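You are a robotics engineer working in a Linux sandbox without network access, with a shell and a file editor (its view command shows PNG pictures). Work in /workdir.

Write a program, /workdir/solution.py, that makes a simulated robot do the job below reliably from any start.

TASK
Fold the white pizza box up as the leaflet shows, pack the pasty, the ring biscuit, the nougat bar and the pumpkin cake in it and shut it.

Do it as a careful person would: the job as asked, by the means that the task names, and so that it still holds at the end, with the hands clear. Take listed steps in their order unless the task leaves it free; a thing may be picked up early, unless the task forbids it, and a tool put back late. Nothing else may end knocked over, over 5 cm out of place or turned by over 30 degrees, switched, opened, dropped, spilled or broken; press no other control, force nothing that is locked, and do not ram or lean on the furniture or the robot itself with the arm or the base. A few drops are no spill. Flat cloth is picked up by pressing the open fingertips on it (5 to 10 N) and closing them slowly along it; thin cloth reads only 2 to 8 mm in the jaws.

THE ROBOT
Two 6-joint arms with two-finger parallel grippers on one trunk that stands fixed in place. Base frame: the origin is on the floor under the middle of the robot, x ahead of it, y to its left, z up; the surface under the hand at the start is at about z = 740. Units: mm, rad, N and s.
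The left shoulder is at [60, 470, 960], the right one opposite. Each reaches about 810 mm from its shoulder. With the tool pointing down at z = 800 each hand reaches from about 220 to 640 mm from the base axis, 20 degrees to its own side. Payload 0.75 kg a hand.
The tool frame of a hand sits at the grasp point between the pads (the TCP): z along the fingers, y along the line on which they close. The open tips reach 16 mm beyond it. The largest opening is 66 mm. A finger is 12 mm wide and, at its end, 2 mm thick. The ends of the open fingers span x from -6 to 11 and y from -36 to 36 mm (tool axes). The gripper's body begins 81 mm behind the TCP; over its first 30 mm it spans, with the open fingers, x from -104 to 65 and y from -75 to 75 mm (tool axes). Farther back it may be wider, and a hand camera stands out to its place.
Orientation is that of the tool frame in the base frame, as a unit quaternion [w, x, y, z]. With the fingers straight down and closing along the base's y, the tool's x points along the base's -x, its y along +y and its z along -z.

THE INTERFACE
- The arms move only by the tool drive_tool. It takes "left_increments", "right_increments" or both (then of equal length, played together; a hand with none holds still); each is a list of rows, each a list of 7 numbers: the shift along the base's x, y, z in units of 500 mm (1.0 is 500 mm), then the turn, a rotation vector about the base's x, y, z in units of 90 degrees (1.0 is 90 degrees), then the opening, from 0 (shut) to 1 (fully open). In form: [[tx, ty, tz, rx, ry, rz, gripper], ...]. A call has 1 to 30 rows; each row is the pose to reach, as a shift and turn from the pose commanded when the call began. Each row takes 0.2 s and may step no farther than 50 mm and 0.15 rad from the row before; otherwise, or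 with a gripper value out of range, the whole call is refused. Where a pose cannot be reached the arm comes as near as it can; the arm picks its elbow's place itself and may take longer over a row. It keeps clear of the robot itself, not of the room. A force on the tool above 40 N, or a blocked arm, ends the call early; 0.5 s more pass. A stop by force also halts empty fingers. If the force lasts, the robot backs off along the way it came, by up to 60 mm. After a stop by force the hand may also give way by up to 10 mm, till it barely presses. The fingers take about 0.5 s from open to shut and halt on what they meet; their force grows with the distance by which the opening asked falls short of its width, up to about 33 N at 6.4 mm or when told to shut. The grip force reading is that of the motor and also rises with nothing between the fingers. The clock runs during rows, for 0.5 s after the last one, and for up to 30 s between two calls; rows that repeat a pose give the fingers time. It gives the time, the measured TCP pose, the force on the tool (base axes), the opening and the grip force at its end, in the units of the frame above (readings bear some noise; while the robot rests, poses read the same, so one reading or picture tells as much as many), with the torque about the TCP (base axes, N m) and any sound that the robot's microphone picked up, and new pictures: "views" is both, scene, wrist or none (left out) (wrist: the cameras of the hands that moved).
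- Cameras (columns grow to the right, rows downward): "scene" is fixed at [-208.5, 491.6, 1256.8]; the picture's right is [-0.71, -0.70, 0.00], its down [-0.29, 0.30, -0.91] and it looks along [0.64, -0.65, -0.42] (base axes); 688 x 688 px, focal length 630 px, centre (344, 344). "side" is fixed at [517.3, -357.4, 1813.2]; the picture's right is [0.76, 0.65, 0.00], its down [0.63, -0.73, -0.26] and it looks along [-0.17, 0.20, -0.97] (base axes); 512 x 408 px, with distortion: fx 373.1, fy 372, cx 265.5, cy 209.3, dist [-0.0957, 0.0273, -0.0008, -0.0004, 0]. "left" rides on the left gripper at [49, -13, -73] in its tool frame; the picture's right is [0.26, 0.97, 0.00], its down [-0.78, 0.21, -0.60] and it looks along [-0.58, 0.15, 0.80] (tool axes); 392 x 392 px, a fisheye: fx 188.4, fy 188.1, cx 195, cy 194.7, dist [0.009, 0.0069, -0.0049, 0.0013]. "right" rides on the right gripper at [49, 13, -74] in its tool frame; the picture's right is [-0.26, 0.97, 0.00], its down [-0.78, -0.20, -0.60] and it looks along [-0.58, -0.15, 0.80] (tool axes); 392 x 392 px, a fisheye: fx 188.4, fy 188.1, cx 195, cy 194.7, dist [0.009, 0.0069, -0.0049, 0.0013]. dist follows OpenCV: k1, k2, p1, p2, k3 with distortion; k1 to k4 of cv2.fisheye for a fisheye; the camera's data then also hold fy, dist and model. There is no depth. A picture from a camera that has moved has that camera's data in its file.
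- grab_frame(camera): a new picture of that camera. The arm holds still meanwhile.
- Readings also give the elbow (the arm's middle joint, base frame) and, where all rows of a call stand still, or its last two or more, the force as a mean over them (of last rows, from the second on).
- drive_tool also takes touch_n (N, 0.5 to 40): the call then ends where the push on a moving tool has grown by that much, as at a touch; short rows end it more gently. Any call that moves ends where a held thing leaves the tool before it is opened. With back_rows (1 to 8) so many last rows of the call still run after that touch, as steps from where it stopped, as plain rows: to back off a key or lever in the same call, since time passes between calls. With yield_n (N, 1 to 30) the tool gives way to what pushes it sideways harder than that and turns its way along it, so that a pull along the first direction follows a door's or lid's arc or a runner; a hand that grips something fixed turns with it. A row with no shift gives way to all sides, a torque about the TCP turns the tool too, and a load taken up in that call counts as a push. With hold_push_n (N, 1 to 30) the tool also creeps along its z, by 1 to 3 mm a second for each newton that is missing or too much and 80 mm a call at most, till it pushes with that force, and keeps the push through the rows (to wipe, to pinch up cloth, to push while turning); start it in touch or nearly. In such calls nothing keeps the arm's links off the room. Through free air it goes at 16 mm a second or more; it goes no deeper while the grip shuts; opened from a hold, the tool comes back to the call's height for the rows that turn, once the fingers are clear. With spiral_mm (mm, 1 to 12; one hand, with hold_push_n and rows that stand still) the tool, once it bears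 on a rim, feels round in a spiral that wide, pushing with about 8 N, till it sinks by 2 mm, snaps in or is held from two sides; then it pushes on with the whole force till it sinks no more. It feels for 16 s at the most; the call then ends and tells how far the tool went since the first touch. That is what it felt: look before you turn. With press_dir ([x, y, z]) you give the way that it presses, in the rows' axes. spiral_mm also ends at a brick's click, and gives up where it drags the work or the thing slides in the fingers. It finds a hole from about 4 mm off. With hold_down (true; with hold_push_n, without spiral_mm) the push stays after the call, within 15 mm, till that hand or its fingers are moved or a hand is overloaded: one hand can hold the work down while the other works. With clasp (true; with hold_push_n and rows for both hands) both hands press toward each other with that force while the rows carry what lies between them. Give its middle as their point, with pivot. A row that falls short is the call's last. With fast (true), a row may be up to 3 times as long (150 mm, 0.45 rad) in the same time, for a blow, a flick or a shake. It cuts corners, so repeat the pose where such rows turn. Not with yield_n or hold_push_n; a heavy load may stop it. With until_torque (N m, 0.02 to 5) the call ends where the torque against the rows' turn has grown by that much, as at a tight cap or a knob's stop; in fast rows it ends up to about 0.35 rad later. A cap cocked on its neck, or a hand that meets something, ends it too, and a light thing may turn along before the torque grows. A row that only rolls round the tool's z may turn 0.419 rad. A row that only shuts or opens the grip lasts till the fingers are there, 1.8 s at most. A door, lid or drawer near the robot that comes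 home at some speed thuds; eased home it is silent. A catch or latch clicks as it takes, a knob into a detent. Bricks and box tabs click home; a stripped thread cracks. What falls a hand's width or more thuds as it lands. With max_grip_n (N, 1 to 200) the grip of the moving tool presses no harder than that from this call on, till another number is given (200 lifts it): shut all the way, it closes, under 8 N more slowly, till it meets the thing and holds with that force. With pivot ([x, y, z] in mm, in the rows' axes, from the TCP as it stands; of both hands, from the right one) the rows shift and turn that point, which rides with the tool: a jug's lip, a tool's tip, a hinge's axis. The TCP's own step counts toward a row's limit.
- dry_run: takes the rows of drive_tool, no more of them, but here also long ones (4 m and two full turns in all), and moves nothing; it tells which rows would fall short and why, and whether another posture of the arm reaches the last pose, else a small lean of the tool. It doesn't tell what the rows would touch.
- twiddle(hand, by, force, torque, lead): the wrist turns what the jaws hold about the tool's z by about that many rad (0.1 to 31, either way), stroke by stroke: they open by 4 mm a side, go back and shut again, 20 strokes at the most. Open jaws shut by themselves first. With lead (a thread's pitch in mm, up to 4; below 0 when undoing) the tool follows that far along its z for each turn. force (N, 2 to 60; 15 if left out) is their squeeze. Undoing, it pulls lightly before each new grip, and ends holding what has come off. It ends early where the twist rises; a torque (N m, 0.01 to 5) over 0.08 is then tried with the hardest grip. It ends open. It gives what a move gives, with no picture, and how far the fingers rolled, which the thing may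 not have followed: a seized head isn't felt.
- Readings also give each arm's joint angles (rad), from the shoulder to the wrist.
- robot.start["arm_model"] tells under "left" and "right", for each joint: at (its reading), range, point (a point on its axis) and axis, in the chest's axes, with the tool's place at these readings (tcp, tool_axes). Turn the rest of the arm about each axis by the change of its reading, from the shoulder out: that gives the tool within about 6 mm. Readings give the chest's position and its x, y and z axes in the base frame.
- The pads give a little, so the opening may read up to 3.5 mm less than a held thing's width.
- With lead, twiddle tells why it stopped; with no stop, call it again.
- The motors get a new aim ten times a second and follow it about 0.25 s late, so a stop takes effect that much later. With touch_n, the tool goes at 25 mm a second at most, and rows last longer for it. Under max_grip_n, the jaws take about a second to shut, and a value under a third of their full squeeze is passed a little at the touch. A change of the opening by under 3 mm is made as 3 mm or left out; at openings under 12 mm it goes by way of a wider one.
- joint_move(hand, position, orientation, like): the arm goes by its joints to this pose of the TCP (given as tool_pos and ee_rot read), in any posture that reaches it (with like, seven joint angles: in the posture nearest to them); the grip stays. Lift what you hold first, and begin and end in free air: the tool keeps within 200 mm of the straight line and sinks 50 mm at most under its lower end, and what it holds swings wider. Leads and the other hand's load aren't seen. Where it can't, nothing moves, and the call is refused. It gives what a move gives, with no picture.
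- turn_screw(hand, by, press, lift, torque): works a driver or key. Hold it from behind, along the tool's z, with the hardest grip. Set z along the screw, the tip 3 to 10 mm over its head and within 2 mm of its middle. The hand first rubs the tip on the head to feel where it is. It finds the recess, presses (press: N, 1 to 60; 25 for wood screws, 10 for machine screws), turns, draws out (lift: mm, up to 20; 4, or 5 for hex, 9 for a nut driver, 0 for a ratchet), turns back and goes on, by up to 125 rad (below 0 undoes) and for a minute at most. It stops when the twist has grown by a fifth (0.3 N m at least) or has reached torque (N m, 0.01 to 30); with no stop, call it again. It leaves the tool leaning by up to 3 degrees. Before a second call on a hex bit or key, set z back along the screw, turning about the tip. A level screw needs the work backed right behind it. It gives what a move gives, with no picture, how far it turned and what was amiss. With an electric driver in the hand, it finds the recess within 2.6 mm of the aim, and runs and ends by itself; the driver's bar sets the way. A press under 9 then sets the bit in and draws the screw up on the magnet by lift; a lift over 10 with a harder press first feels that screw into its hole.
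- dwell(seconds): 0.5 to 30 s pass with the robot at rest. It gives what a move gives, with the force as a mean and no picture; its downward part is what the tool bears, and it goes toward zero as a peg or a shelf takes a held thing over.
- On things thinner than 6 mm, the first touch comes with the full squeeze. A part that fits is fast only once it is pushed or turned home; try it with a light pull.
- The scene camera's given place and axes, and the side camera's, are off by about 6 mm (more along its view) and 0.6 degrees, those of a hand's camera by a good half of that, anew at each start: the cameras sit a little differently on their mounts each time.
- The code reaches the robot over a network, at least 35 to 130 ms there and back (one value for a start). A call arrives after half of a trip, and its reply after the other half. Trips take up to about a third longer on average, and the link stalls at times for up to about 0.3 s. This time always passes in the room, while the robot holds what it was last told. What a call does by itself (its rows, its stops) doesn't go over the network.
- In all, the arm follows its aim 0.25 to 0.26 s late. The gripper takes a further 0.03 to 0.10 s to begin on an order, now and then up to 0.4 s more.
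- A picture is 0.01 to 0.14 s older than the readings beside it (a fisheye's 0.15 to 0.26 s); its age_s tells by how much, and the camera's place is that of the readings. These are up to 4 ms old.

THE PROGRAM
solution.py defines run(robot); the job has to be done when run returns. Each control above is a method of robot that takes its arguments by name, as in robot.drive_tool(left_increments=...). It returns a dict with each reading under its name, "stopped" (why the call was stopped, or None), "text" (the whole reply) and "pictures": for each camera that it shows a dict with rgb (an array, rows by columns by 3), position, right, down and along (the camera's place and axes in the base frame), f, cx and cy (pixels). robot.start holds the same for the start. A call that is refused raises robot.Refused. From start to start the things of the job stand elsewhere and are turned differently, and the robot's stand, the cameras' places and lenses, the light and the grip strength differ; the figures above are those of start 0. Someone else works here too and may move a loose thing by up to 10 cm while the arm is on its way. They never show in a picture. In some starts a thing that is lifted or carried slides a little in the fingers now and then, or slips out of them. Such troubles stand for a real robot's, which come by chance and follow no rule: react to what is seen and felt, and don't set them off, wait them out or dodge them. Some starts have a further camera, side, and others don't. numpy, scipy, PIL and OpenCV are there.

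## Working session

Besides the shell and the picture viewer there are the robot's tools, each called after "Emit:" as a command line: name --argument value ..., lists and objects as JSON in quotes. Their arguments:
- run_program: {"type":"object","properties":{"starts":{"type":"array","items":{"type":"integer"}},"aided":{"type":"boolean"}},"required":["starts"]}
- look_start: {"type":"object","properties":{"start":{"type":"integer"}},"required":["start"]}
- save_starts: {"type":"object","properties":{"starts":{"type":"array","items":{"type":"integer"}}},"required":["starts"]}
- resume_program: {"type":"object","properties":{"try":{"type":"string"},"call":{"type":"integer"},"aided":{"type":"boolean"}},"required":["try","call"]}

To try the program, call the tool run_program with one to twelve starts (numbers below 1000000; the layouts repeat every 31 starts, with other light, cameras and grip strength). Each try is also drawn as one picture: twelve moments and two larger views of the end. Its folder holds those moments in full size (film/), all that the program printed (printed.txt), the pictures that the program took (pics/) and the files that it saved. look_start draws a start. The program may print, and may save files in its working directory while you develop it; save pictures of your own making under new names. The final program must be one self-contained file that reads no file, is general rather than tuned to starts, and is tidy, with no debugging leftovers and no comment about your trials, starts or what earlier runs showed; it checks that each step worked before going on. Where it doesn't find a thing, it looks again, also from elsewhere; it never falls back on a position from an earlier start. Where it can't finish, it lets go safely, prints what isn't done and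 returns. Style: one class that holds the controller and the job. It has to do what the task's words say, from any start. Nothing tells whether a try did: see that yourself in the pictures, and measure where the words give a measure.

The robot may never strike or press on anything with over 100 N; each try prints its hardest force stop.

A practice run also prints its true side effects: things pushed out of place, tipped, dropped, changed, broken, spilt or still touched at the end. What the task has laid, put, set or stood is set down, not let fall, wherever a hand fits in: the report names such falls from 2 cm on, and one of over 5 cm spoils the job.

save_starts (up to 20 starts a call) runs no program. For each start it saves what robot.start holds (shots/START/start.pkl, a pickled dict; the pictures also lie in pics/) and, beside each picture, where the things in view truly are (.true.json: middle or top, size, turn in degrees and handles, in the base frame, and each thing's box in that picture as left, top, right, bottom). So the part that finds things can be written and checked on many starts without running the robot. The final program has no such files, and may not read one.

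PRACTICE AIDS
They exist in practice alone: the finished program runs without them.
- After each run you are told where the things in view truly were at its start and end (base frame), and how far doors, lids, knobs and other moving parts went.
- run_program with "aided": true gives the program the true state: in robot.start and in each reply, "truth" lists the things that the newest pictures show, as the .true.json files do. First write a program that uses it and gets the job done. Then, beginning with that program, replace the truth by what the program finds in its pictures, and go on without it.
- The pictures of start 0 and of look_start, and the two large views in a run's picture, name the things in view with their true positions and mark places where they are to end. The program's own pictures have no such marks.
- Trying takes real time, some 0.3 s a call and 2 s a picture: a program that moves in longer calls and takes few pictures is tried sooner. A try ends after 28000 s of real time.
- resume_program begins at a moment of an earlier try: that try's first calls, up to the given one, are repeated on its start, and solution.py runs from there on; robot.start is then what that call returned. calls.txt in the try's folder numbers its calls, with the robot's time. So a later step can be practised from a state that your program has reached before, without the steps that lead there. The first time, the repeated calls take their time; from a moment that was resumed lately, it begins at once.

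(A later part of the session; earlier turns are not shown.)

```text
truly, at the start (base frame, mm): white pizza box middle [332.0, -183.0, 741.0], turned 167.0 degrees; pasty middle [558.0, 190.0, 754.0], turned 9.0 degrees; white pizza box inside top [332.0, -185.0, 742.0], turned 167.0 degrees; ring biscuit middle [552.0, 112.0, 753.0], turned 5.0 degrees; nougat bar middle [576.0, 46.0, 753.0], turned 2.0 degrees; pumpkin cake middle [571.0, -12.0, 754.0], turned 7.0 degrees; white pizza box inner wall middle [372.0, -11.0, 741.0], turned to -0.0 degrees (shut 90.0, open 0.0); white pizza box wall top middle [365.0, -38.0, 741.0], turned to -0.0 degrees (shut 90.0, open 0.0); white pizza box front wall middle [359.0, -65.0, 741.0], turned to -0.0 degrees (shut 90.0, open 0.0); white pizza box right front ear middle [246.0, -38.0, 741.0], turned to -0.0 degrees (shut 90.0, open 0.0); white pizza box right side middle [219.0, -157.0, 741.0], turned to -0.0 degrees (shut 90.0, open 0.0); white pizza box left side middle [446.0, -209.0, 741.0], turned to 0.0 degrees (shut 90.0, open 0.0); white pizza box left front ear middle [473.0, -90.0, 741.0], turned to -0.0 degrees (shut 90.0, open 0.0); white pizza box back wall middle [305.0, -301.0, 741.0], turned to -0.0 degrees (shut 90.0, open 0.0); baking sheet middle [566.0, 92.0, 744.0], turned 5.0 degrees; white pizza box right back ear middle [192.0, -275.0, 741.0], turned to 0.0 degrees (shut 90.0, open 0.0)
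truly, at the end (base frame, mm): white pizza box middle [322.0, -84.0, 741.0], turned -165.0 degrees; pasty middle [364.0, -110.0, 753.0], turned -76.0 degrees; white pizza box inside top [322.0, -85.0, 742.0], turned -165.0 degrees; ring biscuit middle [287.0, -55.0, 751.0], turned -30.0 degrees; nougat bar middle [297.0, -135.0, 751.0], turned -76.0 degrees; pumpkin cake middle [349.0, -39.0, 752.0], turned -76.0 degrees; white pizza box right back ear middle [283.0, -188.0, 767.0], turned to 91.8 degrees (shut 90.0, open 0.0); white pizza box back wall middle [346.0, -177.0, 767.0], turned to 87.9 degrees (shut 90.0, open 0.0); white pizza box left back ear middle [406.0, -156.0, 767.0], turned to 92.9 degrees (shut 90.0, open 0.0); white pizza box lid middle [323.0, -89.0, 793.0], turned to 91.4 degrees (shut 90.0, open 0.0); white pizza box right lid wing middle [238.0, -108.0, 773.0], turned to 89.5 degrees (shut 90.0, open 0.0); white pizza box right side middle [233.0, -107.0, 767.0], turned to 89.5 degrees (shut 90.0, open 0.0); white pizza box left lid wing middle [405.0, -64.0, 773.0], turned to 94.0 degrees (shut 90.0, open 0.0); white pizza box left side middle [410.0, -60.0, 767.0], turned to 89.5 degrees (shut 90.0, open 0.0); box leaflet middle [674.0, -292.0, 873.0], turned -88.0 degrees; white pizza box wall top middle [298.0, 7.0, 792.0], turned to 86.0 degrees (shut 90.0, open 0.0)
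truly, parts that move: white pizza box inner wall turns from 90 (shut) to 0 (open) degrees: -0 at the start, -0 to 106.6 on the way, 93.2 at the end; white pizza box wall top turns from 90 (shut) to 0 (open) degrees: -0 at the start, -0 to 148.7 on the way, 86 at the end; white pizza box front wall turns from 90 (shut) to 0 (open) degrees: -0 at the start, -0.1 to 90.5 on the way, 89.5 at the end; white pizza box right front ear turns from 90 (shut) to 0 (open) degrees: -0 at the start, -13.8 to 154.8 on the way, 89.6 at the end; white pizza box right side turns from 90 (shut) to 0 (open) degrees: -0 at the start, -0 to 142.6 on the way, 89.5 at the end; white pizza box left side turns from 90 (shut) to 0 (open) degrees: 0 at the start, 0 to 143.7 on the way, 89.5 at the end; white pizza box left front ear turns from 90 (shut) to 0 (open) degrees: -0 at the start, -17.6 to 149.7 on the way, 89.6 at the end; white pizza box back wall turns from 90 (shut) to 0 (open) degrees: -0 at the start, -2.7 to 90.8 on the way, 87.9 at the end
The box is folded, packed and shut.

start 1031: the program ran to its end; ended at 2233 s after 945 calls; force stops 0; side effects: none; picture: runs/107_start1031/film.png
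truly, at the start (base frame, mm): white pizza box middle [334.0, -201.0, 741.0], turned 165.0 degrees; pasty middle [378.0, 140.0, 754.0], turned -159.0 degrees; white pizza box inside top [333.0, -203.0, 742.0], turned 165.0 degrees; ring biscuit middle [368.0, 217.0, 753.0], turned -163.0 degrees; nougat bar middle [331.0, 277.0, 753.0], turned -166.0 degrees; pumpkin cake middle [324.0, 336.0, 754.0], turned -161.0 degrees; white pizza box front wall middle [365.0, -84.0, 741.0], turned to -0.0 degrees (shut 90.0, open 0.0); white pizza box wall top middle [372.0, -57.0, 741.0], turned to -0.0 degrees (shut 90.0, open 0.0); white pizza box inner wall middle [379.0, -30.0, 741.0], turned to 0.0 degrees (shut 90.0, open 0.0); white pizza box right front ear middle [252.0, -54.0, 741.0], turned to -0.0 degrees (shut 90.0, open 0.0); white pizza box left front ear middle [477.0, -113.0, 741.0], turned to -0.0 degrees (shut 90.0, open 0.0); white pizza box right side middle [221.0, -172.0, 741.0], turned to 0.0 degrees (shut 90.0, open 0.0); white pizza box left side middle [447.0, -231.0, 741.0], turned to 0.0 degrees (shut 90.0, open 0.0); baking sheet middle [350.0, 235.0, 744.0], turned -163.0 degrees; white pizza box back wall middle [303.0, -318.0, 741.0], turned to -0.0 degrees (shut 90.0, open 0.0); white pizza box right back ear middle [191.0, -288.0, 741.0], turned to 0.0 degrees (shut 90.0, open 0.0)
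truly, at the end (base frame, mm): white pizza box middle [333.0, -72.0, 741.0], turned -174.0 degrees; pasty middle [369.0, -108.0, 753.0], turned -80.0 degrees; white pizza box inside top [333.0, -74.0, 742.0], turned -174.0 degrees; ring biscuit middle [300.0, -38.0, 751.0], turned 155.0 degrees; nougat bar middle [302.0, -119.0, 751.0], turned -84.0 degrees; pumpkin cake middle [364.0, -32.0, 752.0], turned -84.0 degrees; baking sheet middle [350.0, 235.0, 744.0], turned -163.0 degrees; white pizza box back wall middle [342.0, -168.0, 767.0], turned to 88.2 degrees (shut 90.0, open 0.0); white pizza box right back ear middle [278.0, -170.0, 767.0], turned to 92.8 degrees (shut 90.0, open 0.0); white pizza box left back ear middle [405.0, -156.0, 766.0], turned to 95.9 degrees (shut 90.0, open 0.0); white pizza box lid middle [333.0, -78.0, 793.0], turned to 91.2 degrees (shut 90.0, open 0.0); white pizza box right lid wing middle [246.0, -83.0, 773.0], turned to 89.9 degrees (shut 90.0, open 0.0); white pizza box right side middle [242.0, -81.0, 767.0], turned to 89.6 degrees (shut 90.0, open 0.0); white pizza box left lid wing middle [418.0, -66.0, 773.0], turned to 94.0 degrees (shut 90.0, open 0.0); white pizza box left side middle [423.0, -64.0, 767.0], turned to 89.9 degrees (shut 90.0, open 0.0); white pizza box wall top middle [323.0, 20.0, 792.0], turned to 85.0 degrees (shut 90.0, open 0.0)
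truly, parts that move: white pizza box front wall turns from 90 (shut) to 0 (open) degrees: -0 at the start, -0.1 to 90.5 on the way, 89.5 at the end; white pizza box wall top turns from 90 (shut) to 0 (open) degrees: -0 at the start, -0 to 143 on the way, 85 at the end; white pizza box inner wall turns from 90 (shut) to 0 (open) degrees: 0 at the start, 0 to 106.9 on the way, 94.1 at the end; white pizza box right front ear turns from 90 (shut) to 0 (open) degrees: -0 at the start, -11.7 to 152.8 on the way, 89.6 at the end; white pizza box left front ear turns from 90 (shut) to 0 (open) degrees: -0 at the start, -9.6 to 149 on the way, 89.6 at the end; white pizza box right side turns from 90 (shut) to 0 (open) degrees: 0 at the start, 0 to 141.6 on the way, 89.6 at the end; white pizza box left side turns from 90 (shut) to 0 (open) degrees: 0 at the start, 0 to 140.5 on the way, 89.9 at the end; white pizza box back wall turns from 90 (shut) to 0 (open) degrees: -0 at the start, -2.8 to 90.7 on the way, 88.2 at the end
The box is folded, packed and shut.

start 1032: the program ran to its end; ended at 2248 s after 997 calls; force stops 0; side effects: none; picture: runs/107_start1032/film.png
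truly, at the start (base frame, mm): white pizza box middle [426.0, -159.0, 741.0], turned 161.0 degrees; pasty middle [343.0, 133.0, 754.0], turned 109.0 degrees; white pizza box inside top [426.0, -160.0, 742.0], turned 161.0 degrees; ring biscuit middle [420.0, 141.0, 753.0], turned 105.0 degrees; nougat bar middle [481.0, 175.0, 753.0], turned 102.0 degrees; pumpkin cake middle [540.0, 181.0, 754.0], turned 107.0 degrees; baking sheet middle [438.0, 158.0, 744.0], turned 105.0 degrees; white pizza box right side middle [315.0, -122.0, 741.0], turned to 0.0 degrees (shut 90.0, open 0.0); white pizza box right front ear middle [354.0, -6.0, 741.0], turned to -0.0 degrees (shut 90.0, open 0.0); white pizza box right back ear middle [278.0, -236.0, 741.0], turned to 0.0 degrees (shut 90.0, open 0.0); white pizza box inner wall middle [482.0, 9.0, 741.0], turned to 0.0 degrees (shut 90.0, open 0.0); white pizza box wall top middle [473.0, -17.0, 741.0], turned to -0.0 degrees (shut 90.0, open 0.0); white pizza box back wall middle [388.0, -273.0, 741.0], turned to -0.0 degrees (shut 90.0, open 0.0); white pizza box front wall middle [465.0, -44.0, 741.0], turned to -0.0 degrees (shut 90.0, open 0.0); white pizza box left side middle [537.0, -196.0, 741.0], turned to 0.0 degrees (shut 90.0, open 0.0); white pizza box right lid wing middle [248.0, -353.0, 741.0], turned to 0.0 degrees (shut 90.0, open 0.0)
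truly, at the end (base frame, mm): white pizza box middle [401.0, -191.0, 741.0], turned -176.0 degrees; pasty middle [437.0, -226.0, 753.0], turned 93.0 degrees; white pizza box inside top [401.0, -193.0, 742.0], turned -176.0 degrees; ring biscuit middle [371.0, -158.0, 751.0], turned 79.0 degrees; nougat bar middle [368.0, -236.0, 751.0], turned 94.0 degrees; pumpkin cake middle [432.0, -151.0, 752.0], turned 94.0 degrees; white pizza box right back ear middle [344.0, -288.0, 767.0], turned to 91.8 degrees (shut 90.0, open 0.0); white pizza box back wall middle [408.0, -287.0, 767.0], turned to 87.9 degrees (shut 90.0, open 0.0); white pizza box lid middle [401.0, -197.0, 793.0], turned to 91.4 degrees (shut 90.0, open 0.0); white pizza box right lid wing middle [314.0, -200.0, 773.0], turned to 90.2 degrees (shut 90.0, open 0.0); white pizza box right side middle [310.0, -198.0, 767.0], turned to 89.5 degrees (shut 90.0, open 0.0); white pizza box left back ear middle [472.0, -277.0, 767.0], turned to 93.0 degrees (shut 90.0, open 0.0); white pizza box left lid wing middle [486.0, -187.0, 773.0], turned to 95.2 degrees (shut 90.0, open 0.0); white pizza box left side middle [492.0, -184.0, 767.0], turned to 89.5 degrees (shut 90.0, open 0.0); white pizza box wall top middle [393.0, -98.0, 792.0], turned to 90.3 degrees (shut 90.0, open 0.0); baking sheet middle [438.0, 158.0, 744.0], turned 105.0 degrees
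truly, parts that move: white pizza box right side turns from 90 (shut) to 0 (open) degrees: 0 at the start, 0 to 143.3 on the way, 89.5 at the end; white pizza box right front ear turns from 90 (shut) to 0 (open) degrees: -0 at the start, -16.5 to 153.7 on the way, 89.6 at the end; white pizza box right back ear turns from 90 (shut) to 0 (open) degrees: 0 at the start, -16.4 to 155.6 on the way, 91.8 at the end; white pizza box inner wall turns from 90 (shut) to 0 (open) degrees: 0 at the start, 0 to 104.3 on the way, 88.8 at the end; white pizza box wall top turns from 90 (shut) to 0 (open) degrees: -0 at the start, -0 to 146.2 on the way, 90.3 at the end; white pizza box back wall turns from 90 (shut) to 0 (open) degrees: -0 at the start, -2.7 to 90.8 on the way, 87.9 at the end; white pizza box front wall turns from 90 (shut) to 0 (open) degrees: -0 at the start, -0.1 to 90.7 on the way, 89.4 at the end; white pizza box left side turns from 90 (shut) to 0 (open) degrees: 0 at the start, 0 to 140.9 on the way, 89.5 at the end
The box is folded, packed and shut.

start 1033: the program ran to its end; ended at 2209 s after 961 calls; force stops 0; side effects: none; picture: runs/107_start1033/film.png
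truly, at the start (base frame, mm): white pizza box middle [394.0, -94.0, 741.0], turned -175.0 degrees; pasty middle [403.0, 208.0, 754.0], turned 116.0 degrees; white pizza box inside top [394.0, -96.0, 742.0], turned -175.0 degrees; ring biscuit middle [479.0, 225.0, 753.0], turned 112.0 degrees; nougat bar middle [536.0, 267.0, 753.0], turned 109.0 degrees; pumpkin cake middle [593.0, 279.0, 754.0], turned 114.0 degrees; white pizza box right side middle [278.0, -104.0, 741.0], turned to 0.0 degrees (shut 90.0, open 0.0); white pizza box right front ear middle [268.0, 18.0, 741.0], turned to -0.0 degrees (shut 90.0, open 0.0); white pizza box inner wall middle [380.0, 82.0, 741.0], turned to 0.0 degrees (shut 90.0, open 0.0); white pizza box front wall middle [384.0, 26.0, 741.0], turned to -0.0 degrees (shut 90.0, open 0.0); baking sheet middle [495.0, 244.0, 744.0], turned 112.0 degrees; white pizza box wall top middle [382.0, 54.0, 741.0], turned to -0.0 degrees (shut 90.0, open 0.0); white pizza box right back ear middle [288.0, -224.0, 741.0], turned to 0.0 degrees (shut 90.0, open 0.0); white pizza box back wall middle [404.0, -215.0, 741.0], turned to -0.0 degrees (shut 90.0, open 0.0); white pizza box left front ear middle [500.0, 37.0, 741.0], turned to -0.0 degrees (shut 90.0, open 0.0); white pizza box left side middle [510.0, -85.0, 741.0], turned to 0.0 degrees (shut 90.0, open 0.0)
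truly, at the end (base frame, mm): white pizza box middle [335.0, -73.0, 741.0], turned -171.0 degrees; pasty middle [375.0, -104.0, 753.0], turned 100.0 degrees; white pizza box inside top [335.0, -75.0, 742.0], turned -171.0 degrees; ring biscuit middle [303.0, -40.0, 751.0], turned 72.0 degrees; nougat bar middle [309.0, -117.0, 751.0], turned 100.0 degrees; pumpkin cake middle [365.0, -30.0, 752.0], turned 100.0 degrees; white pizza box right back ear middle [287.0, -174.0, 767.0], turned to 92.1 degrees (shut 90.0, open 0.0); white pizza box back wall middle [351.0, -168.0, 767.0], turned to 87.8 degrees (shut 90.0, open 0.0); white pizza box left back ear middle [413.0, -153.0, 766.0], turned to 92.7 degrees (shut 90.0, open 0.0); baking sheet middle [495.0, 244.0, 744.0], turned 112.0 degrees; white pizza box lid middle [336.0, -79.0, 793.0], turned to 91.3 degrees (shut 90.0, open 0.0); white pizza box right lid wing middle [250.0, -90.0, 773.0], turned to 90.1 degrees (shut 90.0, open 0.0); white pizza box right side middle [245.0, -88.0, 767.0], turned to 89.5 degrees (shut 90.0, open 0.0); white pizza box left lid wing middle [420.0, -61.0, 773.0], turned to 94.0 degrees (shut 90.0, open 0.0); white pizza box left side middle [425.0, -58.0, 767.0], turned to 89.9 degrees (shut 90.0, open 0.0); white pizza box wall top middle [320.0, 19.0, 792.0], turned to 89.9 degrees (shut 90.0, open 0.0)
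truly, parts that move: white pizza box right side turns from 90 (shut) to 0 (open) degrees: 0 at the start, 0 to 139.5 on the way, 89.5 at the end; white pizza box right front ear turns from 90 (shut) to 0 (open) degrees: -0 at the start, -7.6 to 151.2 on the way, 89.6 at the end; white pizza box inner wall turns from 90 (shut) to 0 (open) degrees: 0 at the start, 0 to 107.4 on the way, 89.3 at the end; white pizza box front wall turns from 90 (shut) to 0 (open) degrees: -0 at the start, -0.1 to 90.5 on the way, 89.4 at the end; white pizza box wall top turns from 90 (shut) to 0 (open) degrees: -0 at the start, -0 to 147.6 on the way, 89.9 at the end; white pizza box right back ear turns from 90 (shut) to 0 (open) degrees: 0 at the start, -7.6 to 157.2 on the way, 92.1 at the end; white pizza box back wall turns from 90 (shut) to 0 (open) degrees: -0 at the start, -0.4 to 90.9 on the way, 87.8 at the end; white pizza box left front ear turns from 90 (shut) to 0 (open) degrees: -0 at the start, -20.3 to 150.5 on the way, 89.6 at the end
The box is folded, packed and shut.
```

```bash
cd /workdir; cp solution.py dev/solution_v3.txt; cat runs/107_start1020/printed.txt; cat runs/107_start1028/printed.txt; ls runs/107_start1020 runs/107_start1020/film
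```

```text
The box is folded, packed and shut.
The box is folded, packed and shut.
runs/107_start1020:
calls.txt
film
film.png
pics
printed.txt
solution.py

runs/107_start1020/film:
00_0s.png
01_66s.png
02_129s.png
03_270s.png
04_416s.png
05_644s.png
06_942s.png
07_1172s.png
08_1446s.png
09_1881s.png
10_2321s.png
11_2745s.png
```

View /workdir/runs/107_start1020/film.png

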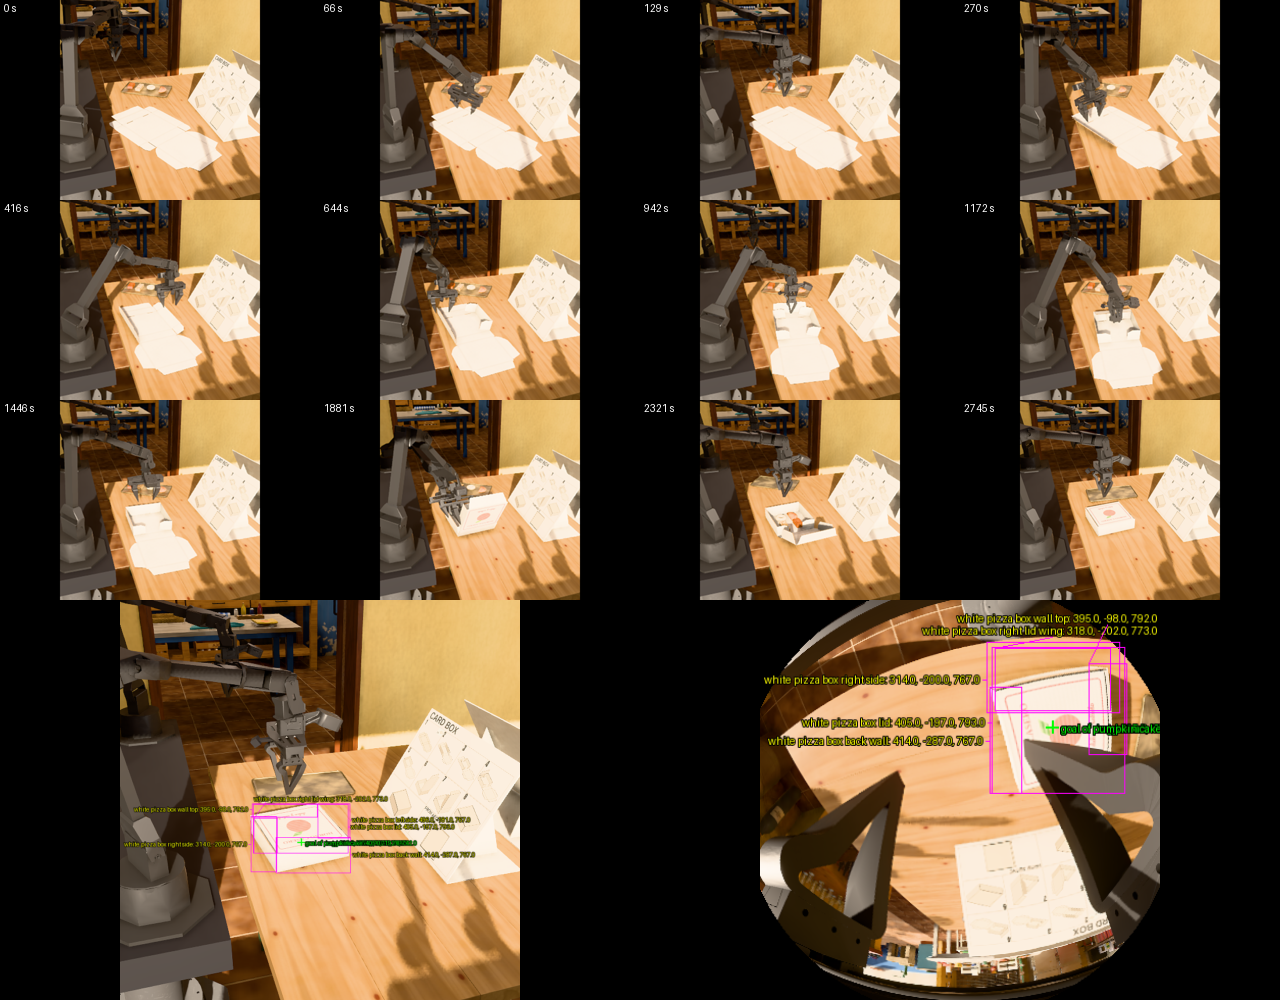

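View /workdir/runs/107_start1028/film.png

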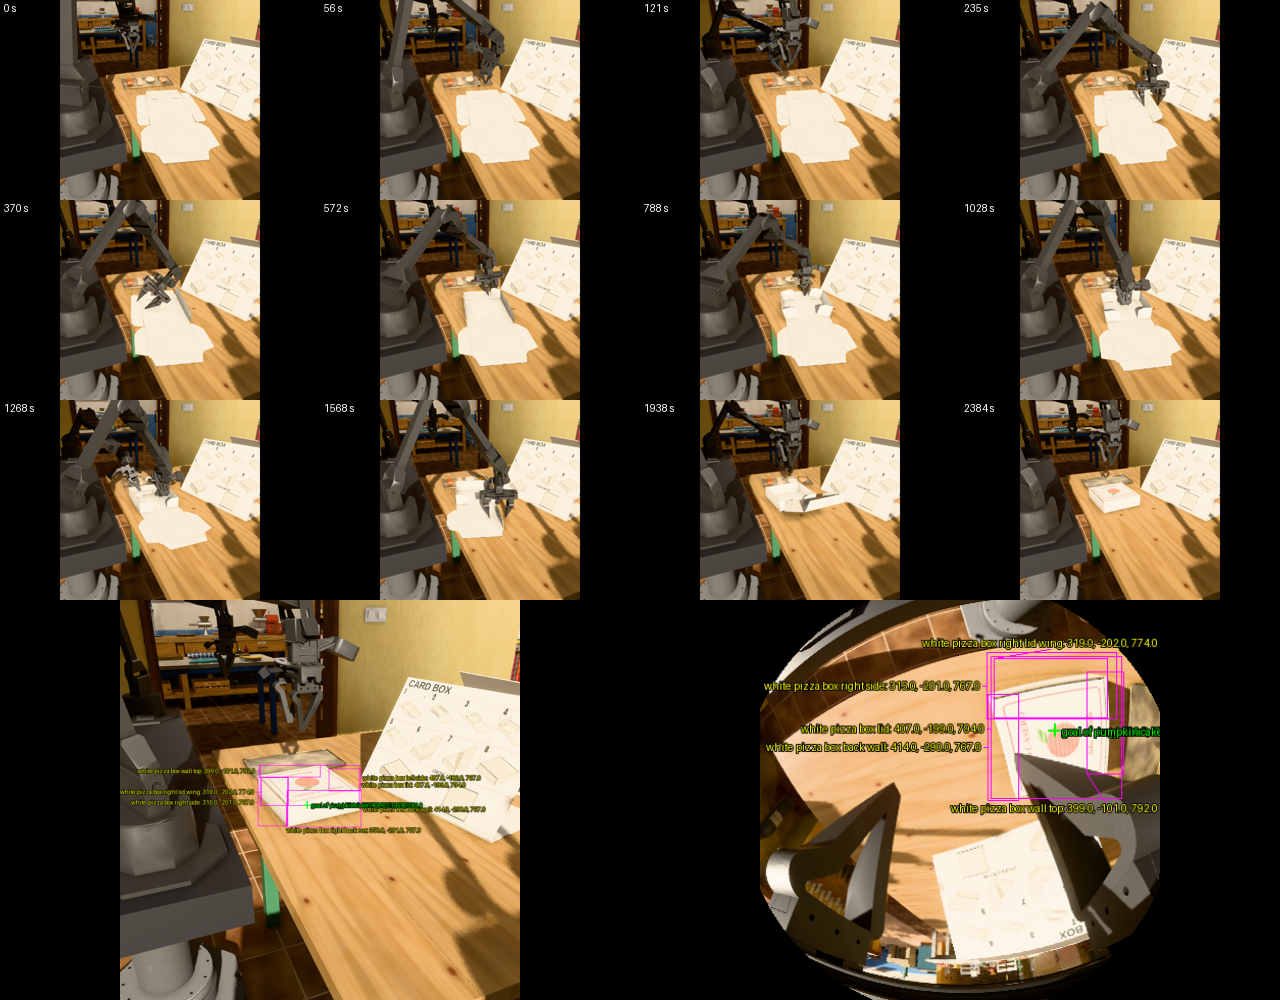

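```bash
cd /workdir; cat dev/p_job.py | sed -n '/def pack/,$p' | head -330
```

```text
    def pack(self, name):
        """Moves a food into the box; if it slips out on the way, finds it and takes it again."""
        if self.wary:
            self.make_room((0, 0), overhang=45, left=packing())
        plan = None
        for _ in range(6):
            self.park('right')
            if not self.held:
                self.pick_up(name, *(plan or self.approach(name)))
            lay, plan = self.held[2], None
            self.travel('left', raised(self.box @ lay, 70), over=92)
            self.check_box('left')
            kept = self.set_down(self.box @ lay)
            self.food(f'kept {kept}', name)
            food = self.find_packed(name, [self.picture('left')] if kept else self.locate((0, 0)))
            if food is None and kept:
                food = self.find_packed(name, self.locate((0, 0)))
            if food is None and self.find_foods([name], SURELY if kept else CLEARLY) and kept:
                food = self.box @ planar(*lay[:2, 3], 90)
            if food is not None and not kept:             # it fell into the box, but has to lie in its place
                self.foods[name] = raised(food, CARD)
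                plan = self.plan_grasp(name)
            if food is not None and plan is None:
                self.foods.pop(name, None)
                self.packed[name] = inv(self.box) @ food
                return
        raise Trouble(f'the {name} keeps slipping out of the fingers')

    def bring_near(self):
        """Finds the food and brings the box within the left hand's reach; the tray may have to give way."""
        if self.find_foods(FOODS):
            raise Trouble('some of the food is not to be seen')
        if self.tray_home is None:
            self.tray_home = self.tray
        if self.prospect({'left': packing()}, 45) < 3:
            self.draw_tray((35, 50), 130)
        self.make_room((0, 0), overhang=45, left=packing())

    def put_tray_back(self):
        """Takes the box out of the way and slides the tray to where it was."""
        for count in range(6):
            shift, turn = apart(self.tray, self.tray_home)
            if shift < 12 + 4 * count and turn < 0.1 + 0.04 * count:
                return
            if count == 0:
                present, self.tray = self.tray, self.tray_home
                try:
                    self.make_room((0, 0), right={0: [pose(DOWN, [0, 0, 100])]})
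                finally:
                    self.tray = present
            self.slide_tray(blend(self.tray, self.tray_home, min(135 / (shift + 1), 1)))
            self.look_at_tray()
        raise Trouble('the tray does not go back to its place')

    # ------------------------------------------------------------ shutting

    def gape(self):
        """By how many degrees the lid is open, going by the right fingertip that lies on it."""
        tips = [TIP + [0, side * OPEN / 2, 0] for side in (1, -1)]
        _, y, z = max(apply(inv(self.box) @ self.tool('right'), tips), key=lambda tip: tip[2])
        return 1.07 * deg(np.arctan2(z - 54.2, y + HALF_LENGTH))

    def tuck_flap(self, behind):
        """The left hand bends the flap in and keeps it so, while the right one lowers the lid till it is inside."""
        before, flap = self.on_box(before_wall), self.on_box(on_flap)
        heights = iter(np.arange(71.5, 45, -1.5))

        def lower(gape):
            while self.gape() > gape:
                z = next(heights, None)
                if z is None:
                    raise Trouble('the lid does not go down')
                self.line('right', behind(-45, z), step=1, onward=True, hold=1, press=0)
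            return self.gape()

        gape = lower(25)
        self.follow('left', [before(*step) for step in ((15, 45), (30, 65), (38, 92), (34, 15 + 4.2 * gape))]
                    + [flap(gape, 52, 10)], [40] * 5, onward=True)
        self.settle('left', flap(gape, 52, 10))
        self.follow('left', [flap(gape, bend) for bend in (*range(56, 122, 5), 124, 124)], onward=True, press=0)
        self.tell(f'bent {gape:.0f}', 'left', 'front wall')
        while gape > 9.5:
            self.line('left', flap(gape, 124), step=3, onward=True, hold=1, press=0)
            gape = lower(gape - 1.5)
            self.tell(f'{gape:.0f}', 'left', 'front wall')
        self.follow('left', [before(*step) for step in ((-8, 62), (0, 65), (10, 72), (25, 85))], onward=True)
        self.tell('left away', 'left', 'front wall')

    def shut(self):
        """The right hand gets under the lid and swings it over; the left one backs the box, then guides the flap in."""
        way = [(250, 64, -45), (213, 64, -45), (198, 80, -45), (184, 104, -45), (165, 125, -47), (140, 140, -50),
               (115, 152, -54), (95, 160, -58), (75, 166, -60), (62, 135, -60), (48, 100, -60), (34, 72, -58),
               (24, 72, -54), (14, 72, -50), (6, 72, -47), (0, 72, -45)]
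        ways = {turn: [behind_lid(turn, *step) for step in ((265, 170), *way[::4], way[10], (-43, 72))]
                for turn in (1, -1)}
        turn = self.make_room((0, 0), right=ways, left={0: [before_wall(4, 36, 40), on_flap(28, 55), on_flap(12, 124)]})
        behind, before = self.on_box(behind_lid, turn), self.on_box(before_wall)
        self.travel('right', behind(265, 170), OPEN, over=250)
        self.travel('left', before(16, 70, 40), 60)
        self.line('left', before(14, 40, 40))
        self.line('left', before(4, 36, 40), learn=True)
        self.line('right', behind(*way[0]))
        self.expect('back wall', 75, 30)
        self.expect('lid', 50, 30)
        self.follow('right', [behind(*step) for step in way[1:]], onward=True)
        self.line('right', behind(-43, 73), step=3, onward=True, hold=1)
        self.tell('swung', 'right', 'back wall')
        self.tuck_flap(behind)
        for lean, z, force in ((-38, 57, 2), (-30, 53, 5), (-30, 52, 10)):
            self.line('right', behind(2 - OPEN * np.cos(rad(lean)), z, lean), step=3, onward=True, hold=2, press=force)
        self.call('dwell', seconds=6)
        self.tell('pressed', 'right', 'back wall')
        rises = (0, 2, 4, 7, 10, 20, 40, 60, 90, 120)
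        self.follow('right', [behind(-55 + 0.5 * z, 53 + z, -30) for z in rises], onward=True)
        for expectation in (('back wall', 85, 0.5), ('lid', 92, 24), ('lid flap', 75, 20)):
            self.expect(*expectation)
        self.locate((0, 0), (0, -140))
        if self.angles['back wall'] + self.angles['lid'] < 168:
            raise Trouble('the lid sprang open')

    # ------------------------------------------------------------ the job

    def steps(self):
        """The steps of the job in their order, each with its name."""
        sides = sorted(('left side', 'right side'), key=lambda side: -self.prospect({'right': folding(side, WALL)}))
        for side in sides:
            yield f'folding the {side} up', partial(self.fold, side, WALL, 146, 82, 10)
        for ear in ('left front ear', 'left back ear', 'right front ear', 'right back ear'):
            yield f'folding the {ear} in', partial(self.swing_ear, ear, EAR_SWING)
        yield 'prying the top of the front wall up', self.pry
        yield 'creasing the top of the front wall', partial(self.fold, 'wall top', 55.1, 155, 79, 5, 4)
        for side in sides:
            yield f'standing the {side} upright', partial(self.nudge, side)
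        yield 'folding the front wall up', partial(self.fold, 'front wall', 51.7, 81, 36, 3, 4)
        yield 'rolling the inner wall over', self.lock_front
        for ear in ('left back ear', 'right back ear'):
            yield f'pressing the {ear} in', partial(self.swing_ear, ear, EAR_PRESS)
        for wing in ('left lid wing', 'right lid wing'):
            yield f'folding the {wing} in', partial(self.fold, wing, 43.9, 168, 89, 4)
        yield 'folding the lid flap in', partial(self.fold, 'lid flap', 42, 112, 46)
        yield 'raising the back wall', self.raise_back
        yield 'bringing the box within reach', self.bring_near
        for name in sorted(FOODS, key=lambda name: norm(self.foods.get(name, self.box)[:3, 3] - SHOULDER['left'])):
            yield f'packing the {name}', partial(self.pack, name)
        yield 'putting the tray back', self.put_tray_back
        yield 'shutting the lid', self.shut

    def attempt(self, step):
        """Does a step, beginning it again where it goes wrong."""
        for left in (3, 2, 1, 0):
            self.wary = 12 - 4 * left
            try:
                return step()
            except Trouble as trouble:
                self.say('again', self.n, trouble)
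                for hand in SIGN:
                    self.escape(hand)
                self.distrust()
                if not left:
                    raise

    def run(self):
        """Does the job; where it can't, sets down what it holds and tells what isn't done."""
        name = 'finding the blank'
        try:
            self.attempt(lambda: self.look_round(self.calibrate()))
            for name, step in self.steps():
                self.attempt(step)
        except Trouble as trouble:
            undone = ['folding the box'] * (self.tray_home is None) + [f'packing the {food}' for food in FOODS
                                                                       if food not in self.packed]
            print(f'Stopped while {name}: {trouble}. Not done: {", ".join(undone + ["shutting the box"])}.')
            with suppress(Trouble):
                if self.held:
                    self.travel('left', raised(self.held[1], 70), over=92)
                    self.set_down(self.held[1])
        else:
            print('The box is folded, packed and shut.')
        for hand in SIGN:
            with suppress(Trouble):
                self.park(hand)
```

```bash
cd /workdir; head -5 runs/107_start1028/calls.txt | cut -c1-300; grep -n "max_grip" runs/107_start1028/calls.txt | cut -c1-200 | tail -30; ls runs/107_start1028/pics | wc -l
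```

```text
1 0.9 s joint_move
2 1.7 s joint_move
3 5.2 s drive_tool
4 9.2 s drive_tool
5 9.3 s grab_frame
472
```

```bash
cd /workdir; grep -n "    def " dev/p_job.py | head -80; sed -n '/    def plan_grasp/,/    def pack(/p' dev/p_job.py
```

```text
4:    def land(self, hand, at, opening, force, high=75):
13:    def leave(self, hand, at, high=75):
18:    def work(self, at, way, force=PRESS, grip=15, pace=1.0, onward=False):
27:    def ease(self, at, way):
31:    def on_box(self, poses, *fixed, **options):
35:    def stroke(self, name, at, length, inside, squeeze, peak, slips=0):
52:        def span(lean):
72:    def pry(self):
109:    def sweep(self, name, at, length, inside, peak, hold):
122:    def fold(self, name, length, peak, least, hold=0, squeeze=5):
148:    def nudge(self, name):
158:    def swing_ear(self, name, way):
186:    def roll_over(self):
194:        def holding(lean, angle, inside=start):
219:    def hook_down(self, hook):
239:    def click(self, cage):
254:    def lock_front(self):
263:    def raise_back(self):
296:    def plan_grasp(self, name):
315:    def within_reach(self, T):
318:    def slide_tray(self, target):
323:        def wrong_turn(spot):
342:    def draw_tray(self, angles=(0, 15, 30, 45, 60), least=30):
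353:    def approach(self, name):
377:    def pick_up(self, name, take, lay):
389:    def set_down(self, T):
402:    def pack(self, name):
430:    def bring_near(self):
440:    def put_tray_back(self):
458:    def gape(self):
464:    def tuck_flap(self, behind):
469:        def lower(gape):
490:    def shut(self):
524:    def steps(self):
549:    def attempt(self, step):
563:    def run(self):
    def plan_grasp(self, name):
        """The most upright poses in which the left hand takes a food and lays it in the box, or None.

        Its own place comes first, then other free ones, then the top of the food that took its place.
        """
        length, width, _, own = FOODS[name]
        free, opening = free_places(name, self.packed), min(width + 20, OPEN)
        places = [(place, CARD) for place in (*free[:1], *free[10::25])] + [(own, CARD + 21)] * bool(self.packed)
        others = {other: self.box @ T for other, T in self.packed.items()}
        for (place, level), lean in product(places, (0, 10, -10, 16, -16, 21, -21, 26, -26, 30, -30)):
            lays = [self.box @ T for T in laying(name, lean, place, level) if self.within_reach(self.box @ T)]
            takes = [self.foods[name] @ planar(0, 0, angle) @ holding_food(lean)
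                     for angle in range(0, 360, 180 if length > width else 20) if lays]
            takes = [T for T in takes if off_walls(inv(self.box) @ T, opening) and self.within_reach(T)
                     and clear_of(others, apply(T, TIP + [[0, opening / 2, 0], [0, -opening / 2, 0]]), 4).all()]
            if takes:
                return min(product(takes, lays), key=partial(self.strain, 'left'))
        return None

    def within_reach(self, T):
        return self.handy('left', [T, raised(T, 72)])

    def slide_tray(self, target):
        """Slides the tray toward a target, the left fingertips pressed on a free spot that turns it as wanted."""
        self.park('right')
        move = target @ inv(self.tray)

        def wrong_turn(spot):
            arm = spot - self.tray[:3, 3]
            turn = np.cross(arm, apply(move, spot) - spot)[2] / (arm @ arm + 110**2)
            return abs(turn - rad(heading(move))) + norm(arm) / 3000

        spots = apply(self.tray, lifted(list(product(range(-120, 121, 10), range(-60, 61, 10))), 0))
        for spot, lean, turn in product(sorted(spots, key=wrong_turn), (25, 3), (1, -1)):
            T = planar(*spot[:2], deg(np.arctan2(*(SHOULDER['left'] - spot)[1::-1])), TABLE) @ abreast(
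                0, 0, TRAY_FLOOR, lean, turn)
            end = pose(p=apply(move, spot) - spot) @ T
            if clear_of(self.foods, spot, 24) and self.handy('left', [raised(T, 60), T, end]):
                self.land('left', partial(raised, T), 12, 10, 60)
                self.follow('left', between(T, end, 8, 1) + [end], press=10)
                self.leave('left', partial(raised, end), 60)
                self.tray = target
                self.say('tray', apply(inv(target) @ move, spot)[:2], target[:2, 3], round(heading(target)), self.truth['baking sheet']['centre'][:2], self.truth['baking sheet']['yaw'])
                return
        raise Trouble('the tray is out of reach')

    def draw_tray(self, angles=(0, 15, 30, 45, 60), least=30):
        """Draws the tray toward the left arm, turning off by the first of these angles that keeps it in the clear."""
        way = max(((SHOULDER['left'] - food[:3, 3])[:2] for food in self.foods.values()), key=norm)
        rim = dense(apply(self.box, rectangle(2 * HALF_WIDTH, 2 * HALF_LENGTH)))
        for angle in angles:
            shift = rz(-rad(angle))[:2, :2] @ unit(way) * np.clip(norm(way) - 590, least, 130)
            if self.off_tray(rim - [*shift, 0]) > 8 and self.tray[0, 3] + shift[0] > self.edge + 90:
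                break
        self.slide_tray(planar(*shift, 0) @ self.tray)
        self.find_foods(list(self.foods))

    def approach(self, name):
        """Brings the open left hand over a food and makes sure of it by a close look. Returns the plan for it."""
        for _ in range(8):
            if (name not in self.foods and self.find_foods([name])
                    and name in self.find_foods(FOODS.keys() - self.packed)):
                raise Trouble(f'the {name} is not to be seen')
            plan, before = self.plan_grasp(name), self.foods[name]
            if plan is None:
                if self.off_tray(before[None, :3, 3]) > 0 or norm((SHOULDER['left'] - before[:3, 3])[:2]) < 400:
                    break
                self.draw_tray()
                continue
            take, lay = plan
            self.travel('left', raised(take, 50), OPEN)
            if self.spot(name, [self.picture('left')], before, 28) <= CLEARLY:
                del self.foods[name]
                continue
            food = self.foods[name]
            turn = (heading(food) - heading(before) + 90) % 180 - 90
            if apart(food, before)[0] < 8 and abs(turn) < 12:
                return pose(rz(rad(turn)), food[:3, 3]) @ pose(p=-before[:3, 3]) @ take, lay
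        self.foods.pop(name, None)
        raise Trouble(f'the {name} can not be reached')

    def pick_up(self, name, take, lay):
        hand, opening = 'left', min(FOODS[name][1] + 20, OPEN)
        del self.foods[name]
        self.travel(hand, raised(take, 50), opening)
        self.line(hand, raised(take, 22), learn=True)
        self.settle(hand, raised(take, 20))
        self.line(hand, take, step=8, learn=True)
        self.line(hand, take, 0, hold=6, onward=True, max_grip_n=SOFT_GRIP)
        self.food(f'{name} gripped', name)
        self.held = name, take, inv(self.box) @ raised(lay, (self.tool(hand) - take)[2, 3])
        self.line(hand, raised(take, 72), onward=True)

    def set_down(self, T):
        """From above, sets the held food down with the tool at T. Says whether it stayed in the fingers till then."""
        hand, opening = 'left', min(FOODS[self.held[0]][1] + 12, OPEN)
        if self.gap(hand) > 10:
            self.line(hand, raised(T, 8), step=12, learn=True)
            self.line(hand, raised(T, -1), step=3, onward=True)
        kept, self.held = self.gap(hand) > 10, None
        if kept:
            self.line(hand, raised(T, -1), max(opening, self.gap(hand) + 8), hold=4, onward=True)
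            self.follow(hand, [raised(T, z) for z in (3, 10, 25, 45)], onward=True)
        self.line(hand, raised(T, 72), OPEN, hold=1, onward=True)
        return kept

    def pack(self, name):
```

```bash
cd /workdir; cat dev/har.py | head -150; cat dev/o.sh dev/f.sh
```

```text
"""dev harness round packer.Packer"""
from packer import *
import packer,pickle,time,traceback,base
np.set_printoptions(precision=1,suppress=True,linewidth=200)
OUTF=None
def say(*a,brief=True):
    global OUTF
    if OUTF is None: OUTF=open('out.txt','w'),open('full.txt','w')
    for f in OUTF[not brief:]: print(*a,file=f,flush=True)
def detail(*a): say(*a,brief=False)
SHORT={'left side':'Ls','right side':'Rs','left front ear':'Lf','right front ear':'Rf','left back ear':'Lb','right back ear':'Rb','front wall':'F','wall top':'A','inner wall':'B','back wall':'K','lid':'L','left lid wing':'Lw','right lid wing':'Rw','lid flap':'P'}
def SHOW(n):
    for k,v in(('side',('Ls','Rs','Lf','Lb','Rf','Rb')),('ear',('Ls','Rs','Lf','Lb','Rf','Rb')),('top',('F','A','B')),('front wall',('F','A','B','Ls','Rs','Lf','Rf')),('inner',('F','A','B','Ls','Rs','Lf','Rf'))):
        if k in n: return v
    return ('K','L','P','Lw','Rw')
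class Dev(Packer):
    show=();snap=True;heard=''
    def __init__(s,robot,state=None):
        Dev.last=s;s.truth={};s.n=0;s.log=[];s.states={}
        if state:
            s.robot=robot;s.now={};s.unsure=set();s.__dict__.update(pickle.load(open(f'/workdir/runs/{state[0]}/states.pkl','rb'))[state[1]]);s.note(robot.start)
        else: super().__init__(robot)
    def note(s,r):
        super().note(r)
        for t in r.get('truth',[]): s.truth[t['name']]=t
        if 'truth' in r: s.fresh={t['name']:t for t in r['truth']}
    def call(s,control,**k):
        r=super().call(control,**k);s.n+=1
        if r.get('stopped'): (detail if 'left the tool' in r['stopped'] else say)('STOP',s.n,r['stopped'][11:].split('(the read')[0].split(';')[0].replace('the force on the tool passed its limit','F').replace('the held thing left the tool','slip'))
        for l in r.get('text','').split('\n'):
            if 'short' in l or 'reach' in l or 'sound' in l or 'hear' in l or 'microphone' in l: say('TEXT',s.n,l.replace('out of reach, approached as far as the arm can','')[:130])
        return r
    def picture(s,name):
        p,c=super().picture(name)
        s.log.append(dict(name=name,p={k:v for k,v in p.items() if k!='smooth'},cam=c,n=s.n,q={h:s.joints(h) for h in SIGN},tool={h:s.tool(h) for h in SIGN},gap={h:s.gap(h) for h in SIGN},truth=dict(s.truth),seen=set(getattr(s,'fresh',())),box=s.box,angles=dict(s.angles)));return p,c
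    def mark(s,tag):
        s.states[s.n]=pickle.loads(pickle.dumps({k:v for k,v in s.__dict__.items() if k not in('robot','log','states','show')}));A=s.tangles();say('#',tag,s.n,f"t{s.now['t']:.0f}",*[f'{v}{A.get(k,0):.0f}' for k,v in SHORT.items() if v in s.show])
    def tangles(s): return {n[16:]:t['now'] for n,t in s.truth.items() if 'now' in t}
    def tbox0(s):
        F=getattr(s,'fresh',s.truth);W='white pizza box'
        if W not in F: return base.true_box(s.truth)
        b=F[W];a=rad((b['yaw'])%360-180);P=[[0,0]];Q=[b['centre'][:2]]
        for n,(par,pt,ax,_) in PANELS.items():
            t=F.get(W+' '+n)
            if t and (par=='base' or (abs(t['pivot'][2]-741)<.5 and n in('lid','lid flap','wall top','inner wall'))): P.append(pt);Q.append(t['pivot'][:2])
        P=np.array(P,float);Q=np.array(Q,float);p=P-P.mean(0);q=(Q-Q.mean(0))@rz(a)[:2,:2]
        a+=(p[:,0]*q[:,1]-p[:,1]*q[:,0]).sum()/((p*p).sum()+57**2)
        return pose(rz(a),[*(Q.mean(0)-rz(a)[:2,:2]@P.mean(0)),TABLE])
    def st(s,tag,hand='right',K=np.eye(4),flip=None):
        if 'white pizza box' not in s.truth: return detail(tag,s.gap(hand),s.now[hand+'_force'])
        b=s.tbox();A=s.tangles();T=inv(b@K)@s.tool(hand);g=s.gap(hand);a,c=sorted([apply(T,TIP+[0,k*g/2,0]) for k in(1,-1)],key=lambda p:p[0])
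        detail(tag,a,c,'g',g,s.now[hand+'_grip_force'],'F',np.round(s.now[hand+'_force']),' '.join(f'{v}{A.get(k,0):.0f}'+'?'*('white pizza box '+k not in s.fresh) for k,v in SHORT.items() if v in s.show),'box',b[:2,3],round(heading(b)))
    def say(s,*a): say(*a)
    def gauge(s): s.G=s.box@inv(s.tbox0());say('gauge',s.box[:2,3]-s.tbox0()[:2,3],round(heading(s.G),1))
    G=np.eye(4)
    def tbox(s): return s.G@s.tbox0()
    def located(s,box,angles,share,views):
        n=len(views);tb=s.tbox();A=s.tangles();d=inv(tb)@box
        fresh=set().union(*[e['seen'] for e in s.log[-n:]])
        for e in s.log[-n:]: e.update(truth=dict(s.truth),fresh=fresh,tbox=tb,focus=1,doubt=dict(s.doubt),est=(box,angles,share))
        bad=[k for k in angles if s.doubt[k]>3 and abs(angles[k]-A.get(k,0))>(6 if 'ear' not in k else 28)]
        say('loc',s.n,np.r_[d[:2,3],heading(d)],f'{share:.2f}',*[f"{SHORT[k]}{A.get(k,0):.0f}>{v:.0f}" for k,v in angles.items() if s.doubt[k]>3],brief=bool(bad) or norm(d[:2,3])>3.5)
    def spotted(s,name,score,food,reach):
        t=s.truth[name];d=inv(s.G@planar(*t['centre'][:2],t['yaw']))@food
        say('spot',s.n,name[:4],reach,f'{score:.1f}',d[:2,3],round((heading(d)+90)%180-90),brief=bool(score<1.1 or norm(d[:2,3])>8))
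    def checked(s,hand,n,share): s.log[-1]['land']=1;say('check',s.n,hand,n,f'{share:.2f}',brief=share<.55)
    def go(s,first='',last=None):
        on=not first
        for name,f in s.steps():
            on=on or first in name
            if on:
                s.show=SHOW(name);detail('==',name);s.attempt(f);s.mark(''.join(w[:3].title() for w in name.split() if w!='the'))
                if last and last in name: return
    def food(s,tag,name):
        t=s.truth[name];T=s.tool('left');say(tag,'tip',apply(T,TIP),'lean',round(deg(np.arccos(-T[2,2]))),'g',s.gap('left'),s.now['left_grip_force'],t['centre'],t['yaw'],t['tilt'],'?'*(name not in s.fresh),'inbox',apply(inv(s.box)@s.G,t['centre']),brief='False' in tag)
    def tell(s,tag,hand,name): s.st(tag,hand,crease(name))
    def save(s): pickle.dump(s.log,open('log.pkl','wb'));pickle.dump(s.states,open('states.pkl','wb'))
def main(f):
    def run(robot):
        try: f(robot)
        except Trouble as e: say('TROUBLE',Dev.last.n,e,[f.name for f in traceback.extract_tb(e.__traceback__)][3:])
        except Exception: say(traceback.format_exc()[-600:])
        finally: Dev.last.save()
    return run
def adopt(robot,state):
    """a Dev from a state of the old framework (start 1, true gauge)"""
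    import ctl
    c=Dev(robot,('036_start1',48));G=c.tbox0=base.true_box(pickle.load(open('/workdir/runs/036_start1/states.pkl','rb'))[48]['truth'])@inv(c.box)
    d=pickle.load(open(f'/workdir/runs/{state[0]}/states.pkl','rb'))[state[1]]
    c.truth=d['truth'];c.now.update(d['r']);c.note(robot.start);c.n=d['n']
    for h in SIGN: c.errors[h][6:12]=untwist(G@twist(c.errors[h][6:12]))
    c.command['right']=d['cmd']['right'];c.opening['right']=d['g']['right'];c.aim['right']=c.tool('right');c.bias['right']=d['bias']['right']
    c.synchronise('left');c.box=c.tbox();return c
#!/bin/bash
# o.sh [n]: out.txt of the last n runs
for d in $(ls -d /workdir/runs/* | tail -${1:-1}); do basename $d; cat $d/out.txt | sed 's/  */ /g; s/\[ /[/g; s/\.0\b//g; s/\. / /g; s/\.\]/]/g; s/, / /g' | cut -c1-220; done
#!/bin/bash
# f.sh RUN pattern [n]: detail lines of a run from the step matching pattern
cat /workdir/runs/$1/full.txt | sed -n "/== .*$2/,\$p" | head -${3:-30} | sed 's/  */ /g; s/\[ /[/g; s/\.0\b//g; s/\. / /g; s/\.\]/]/g; s/, / /g' | cut -c1-200
```

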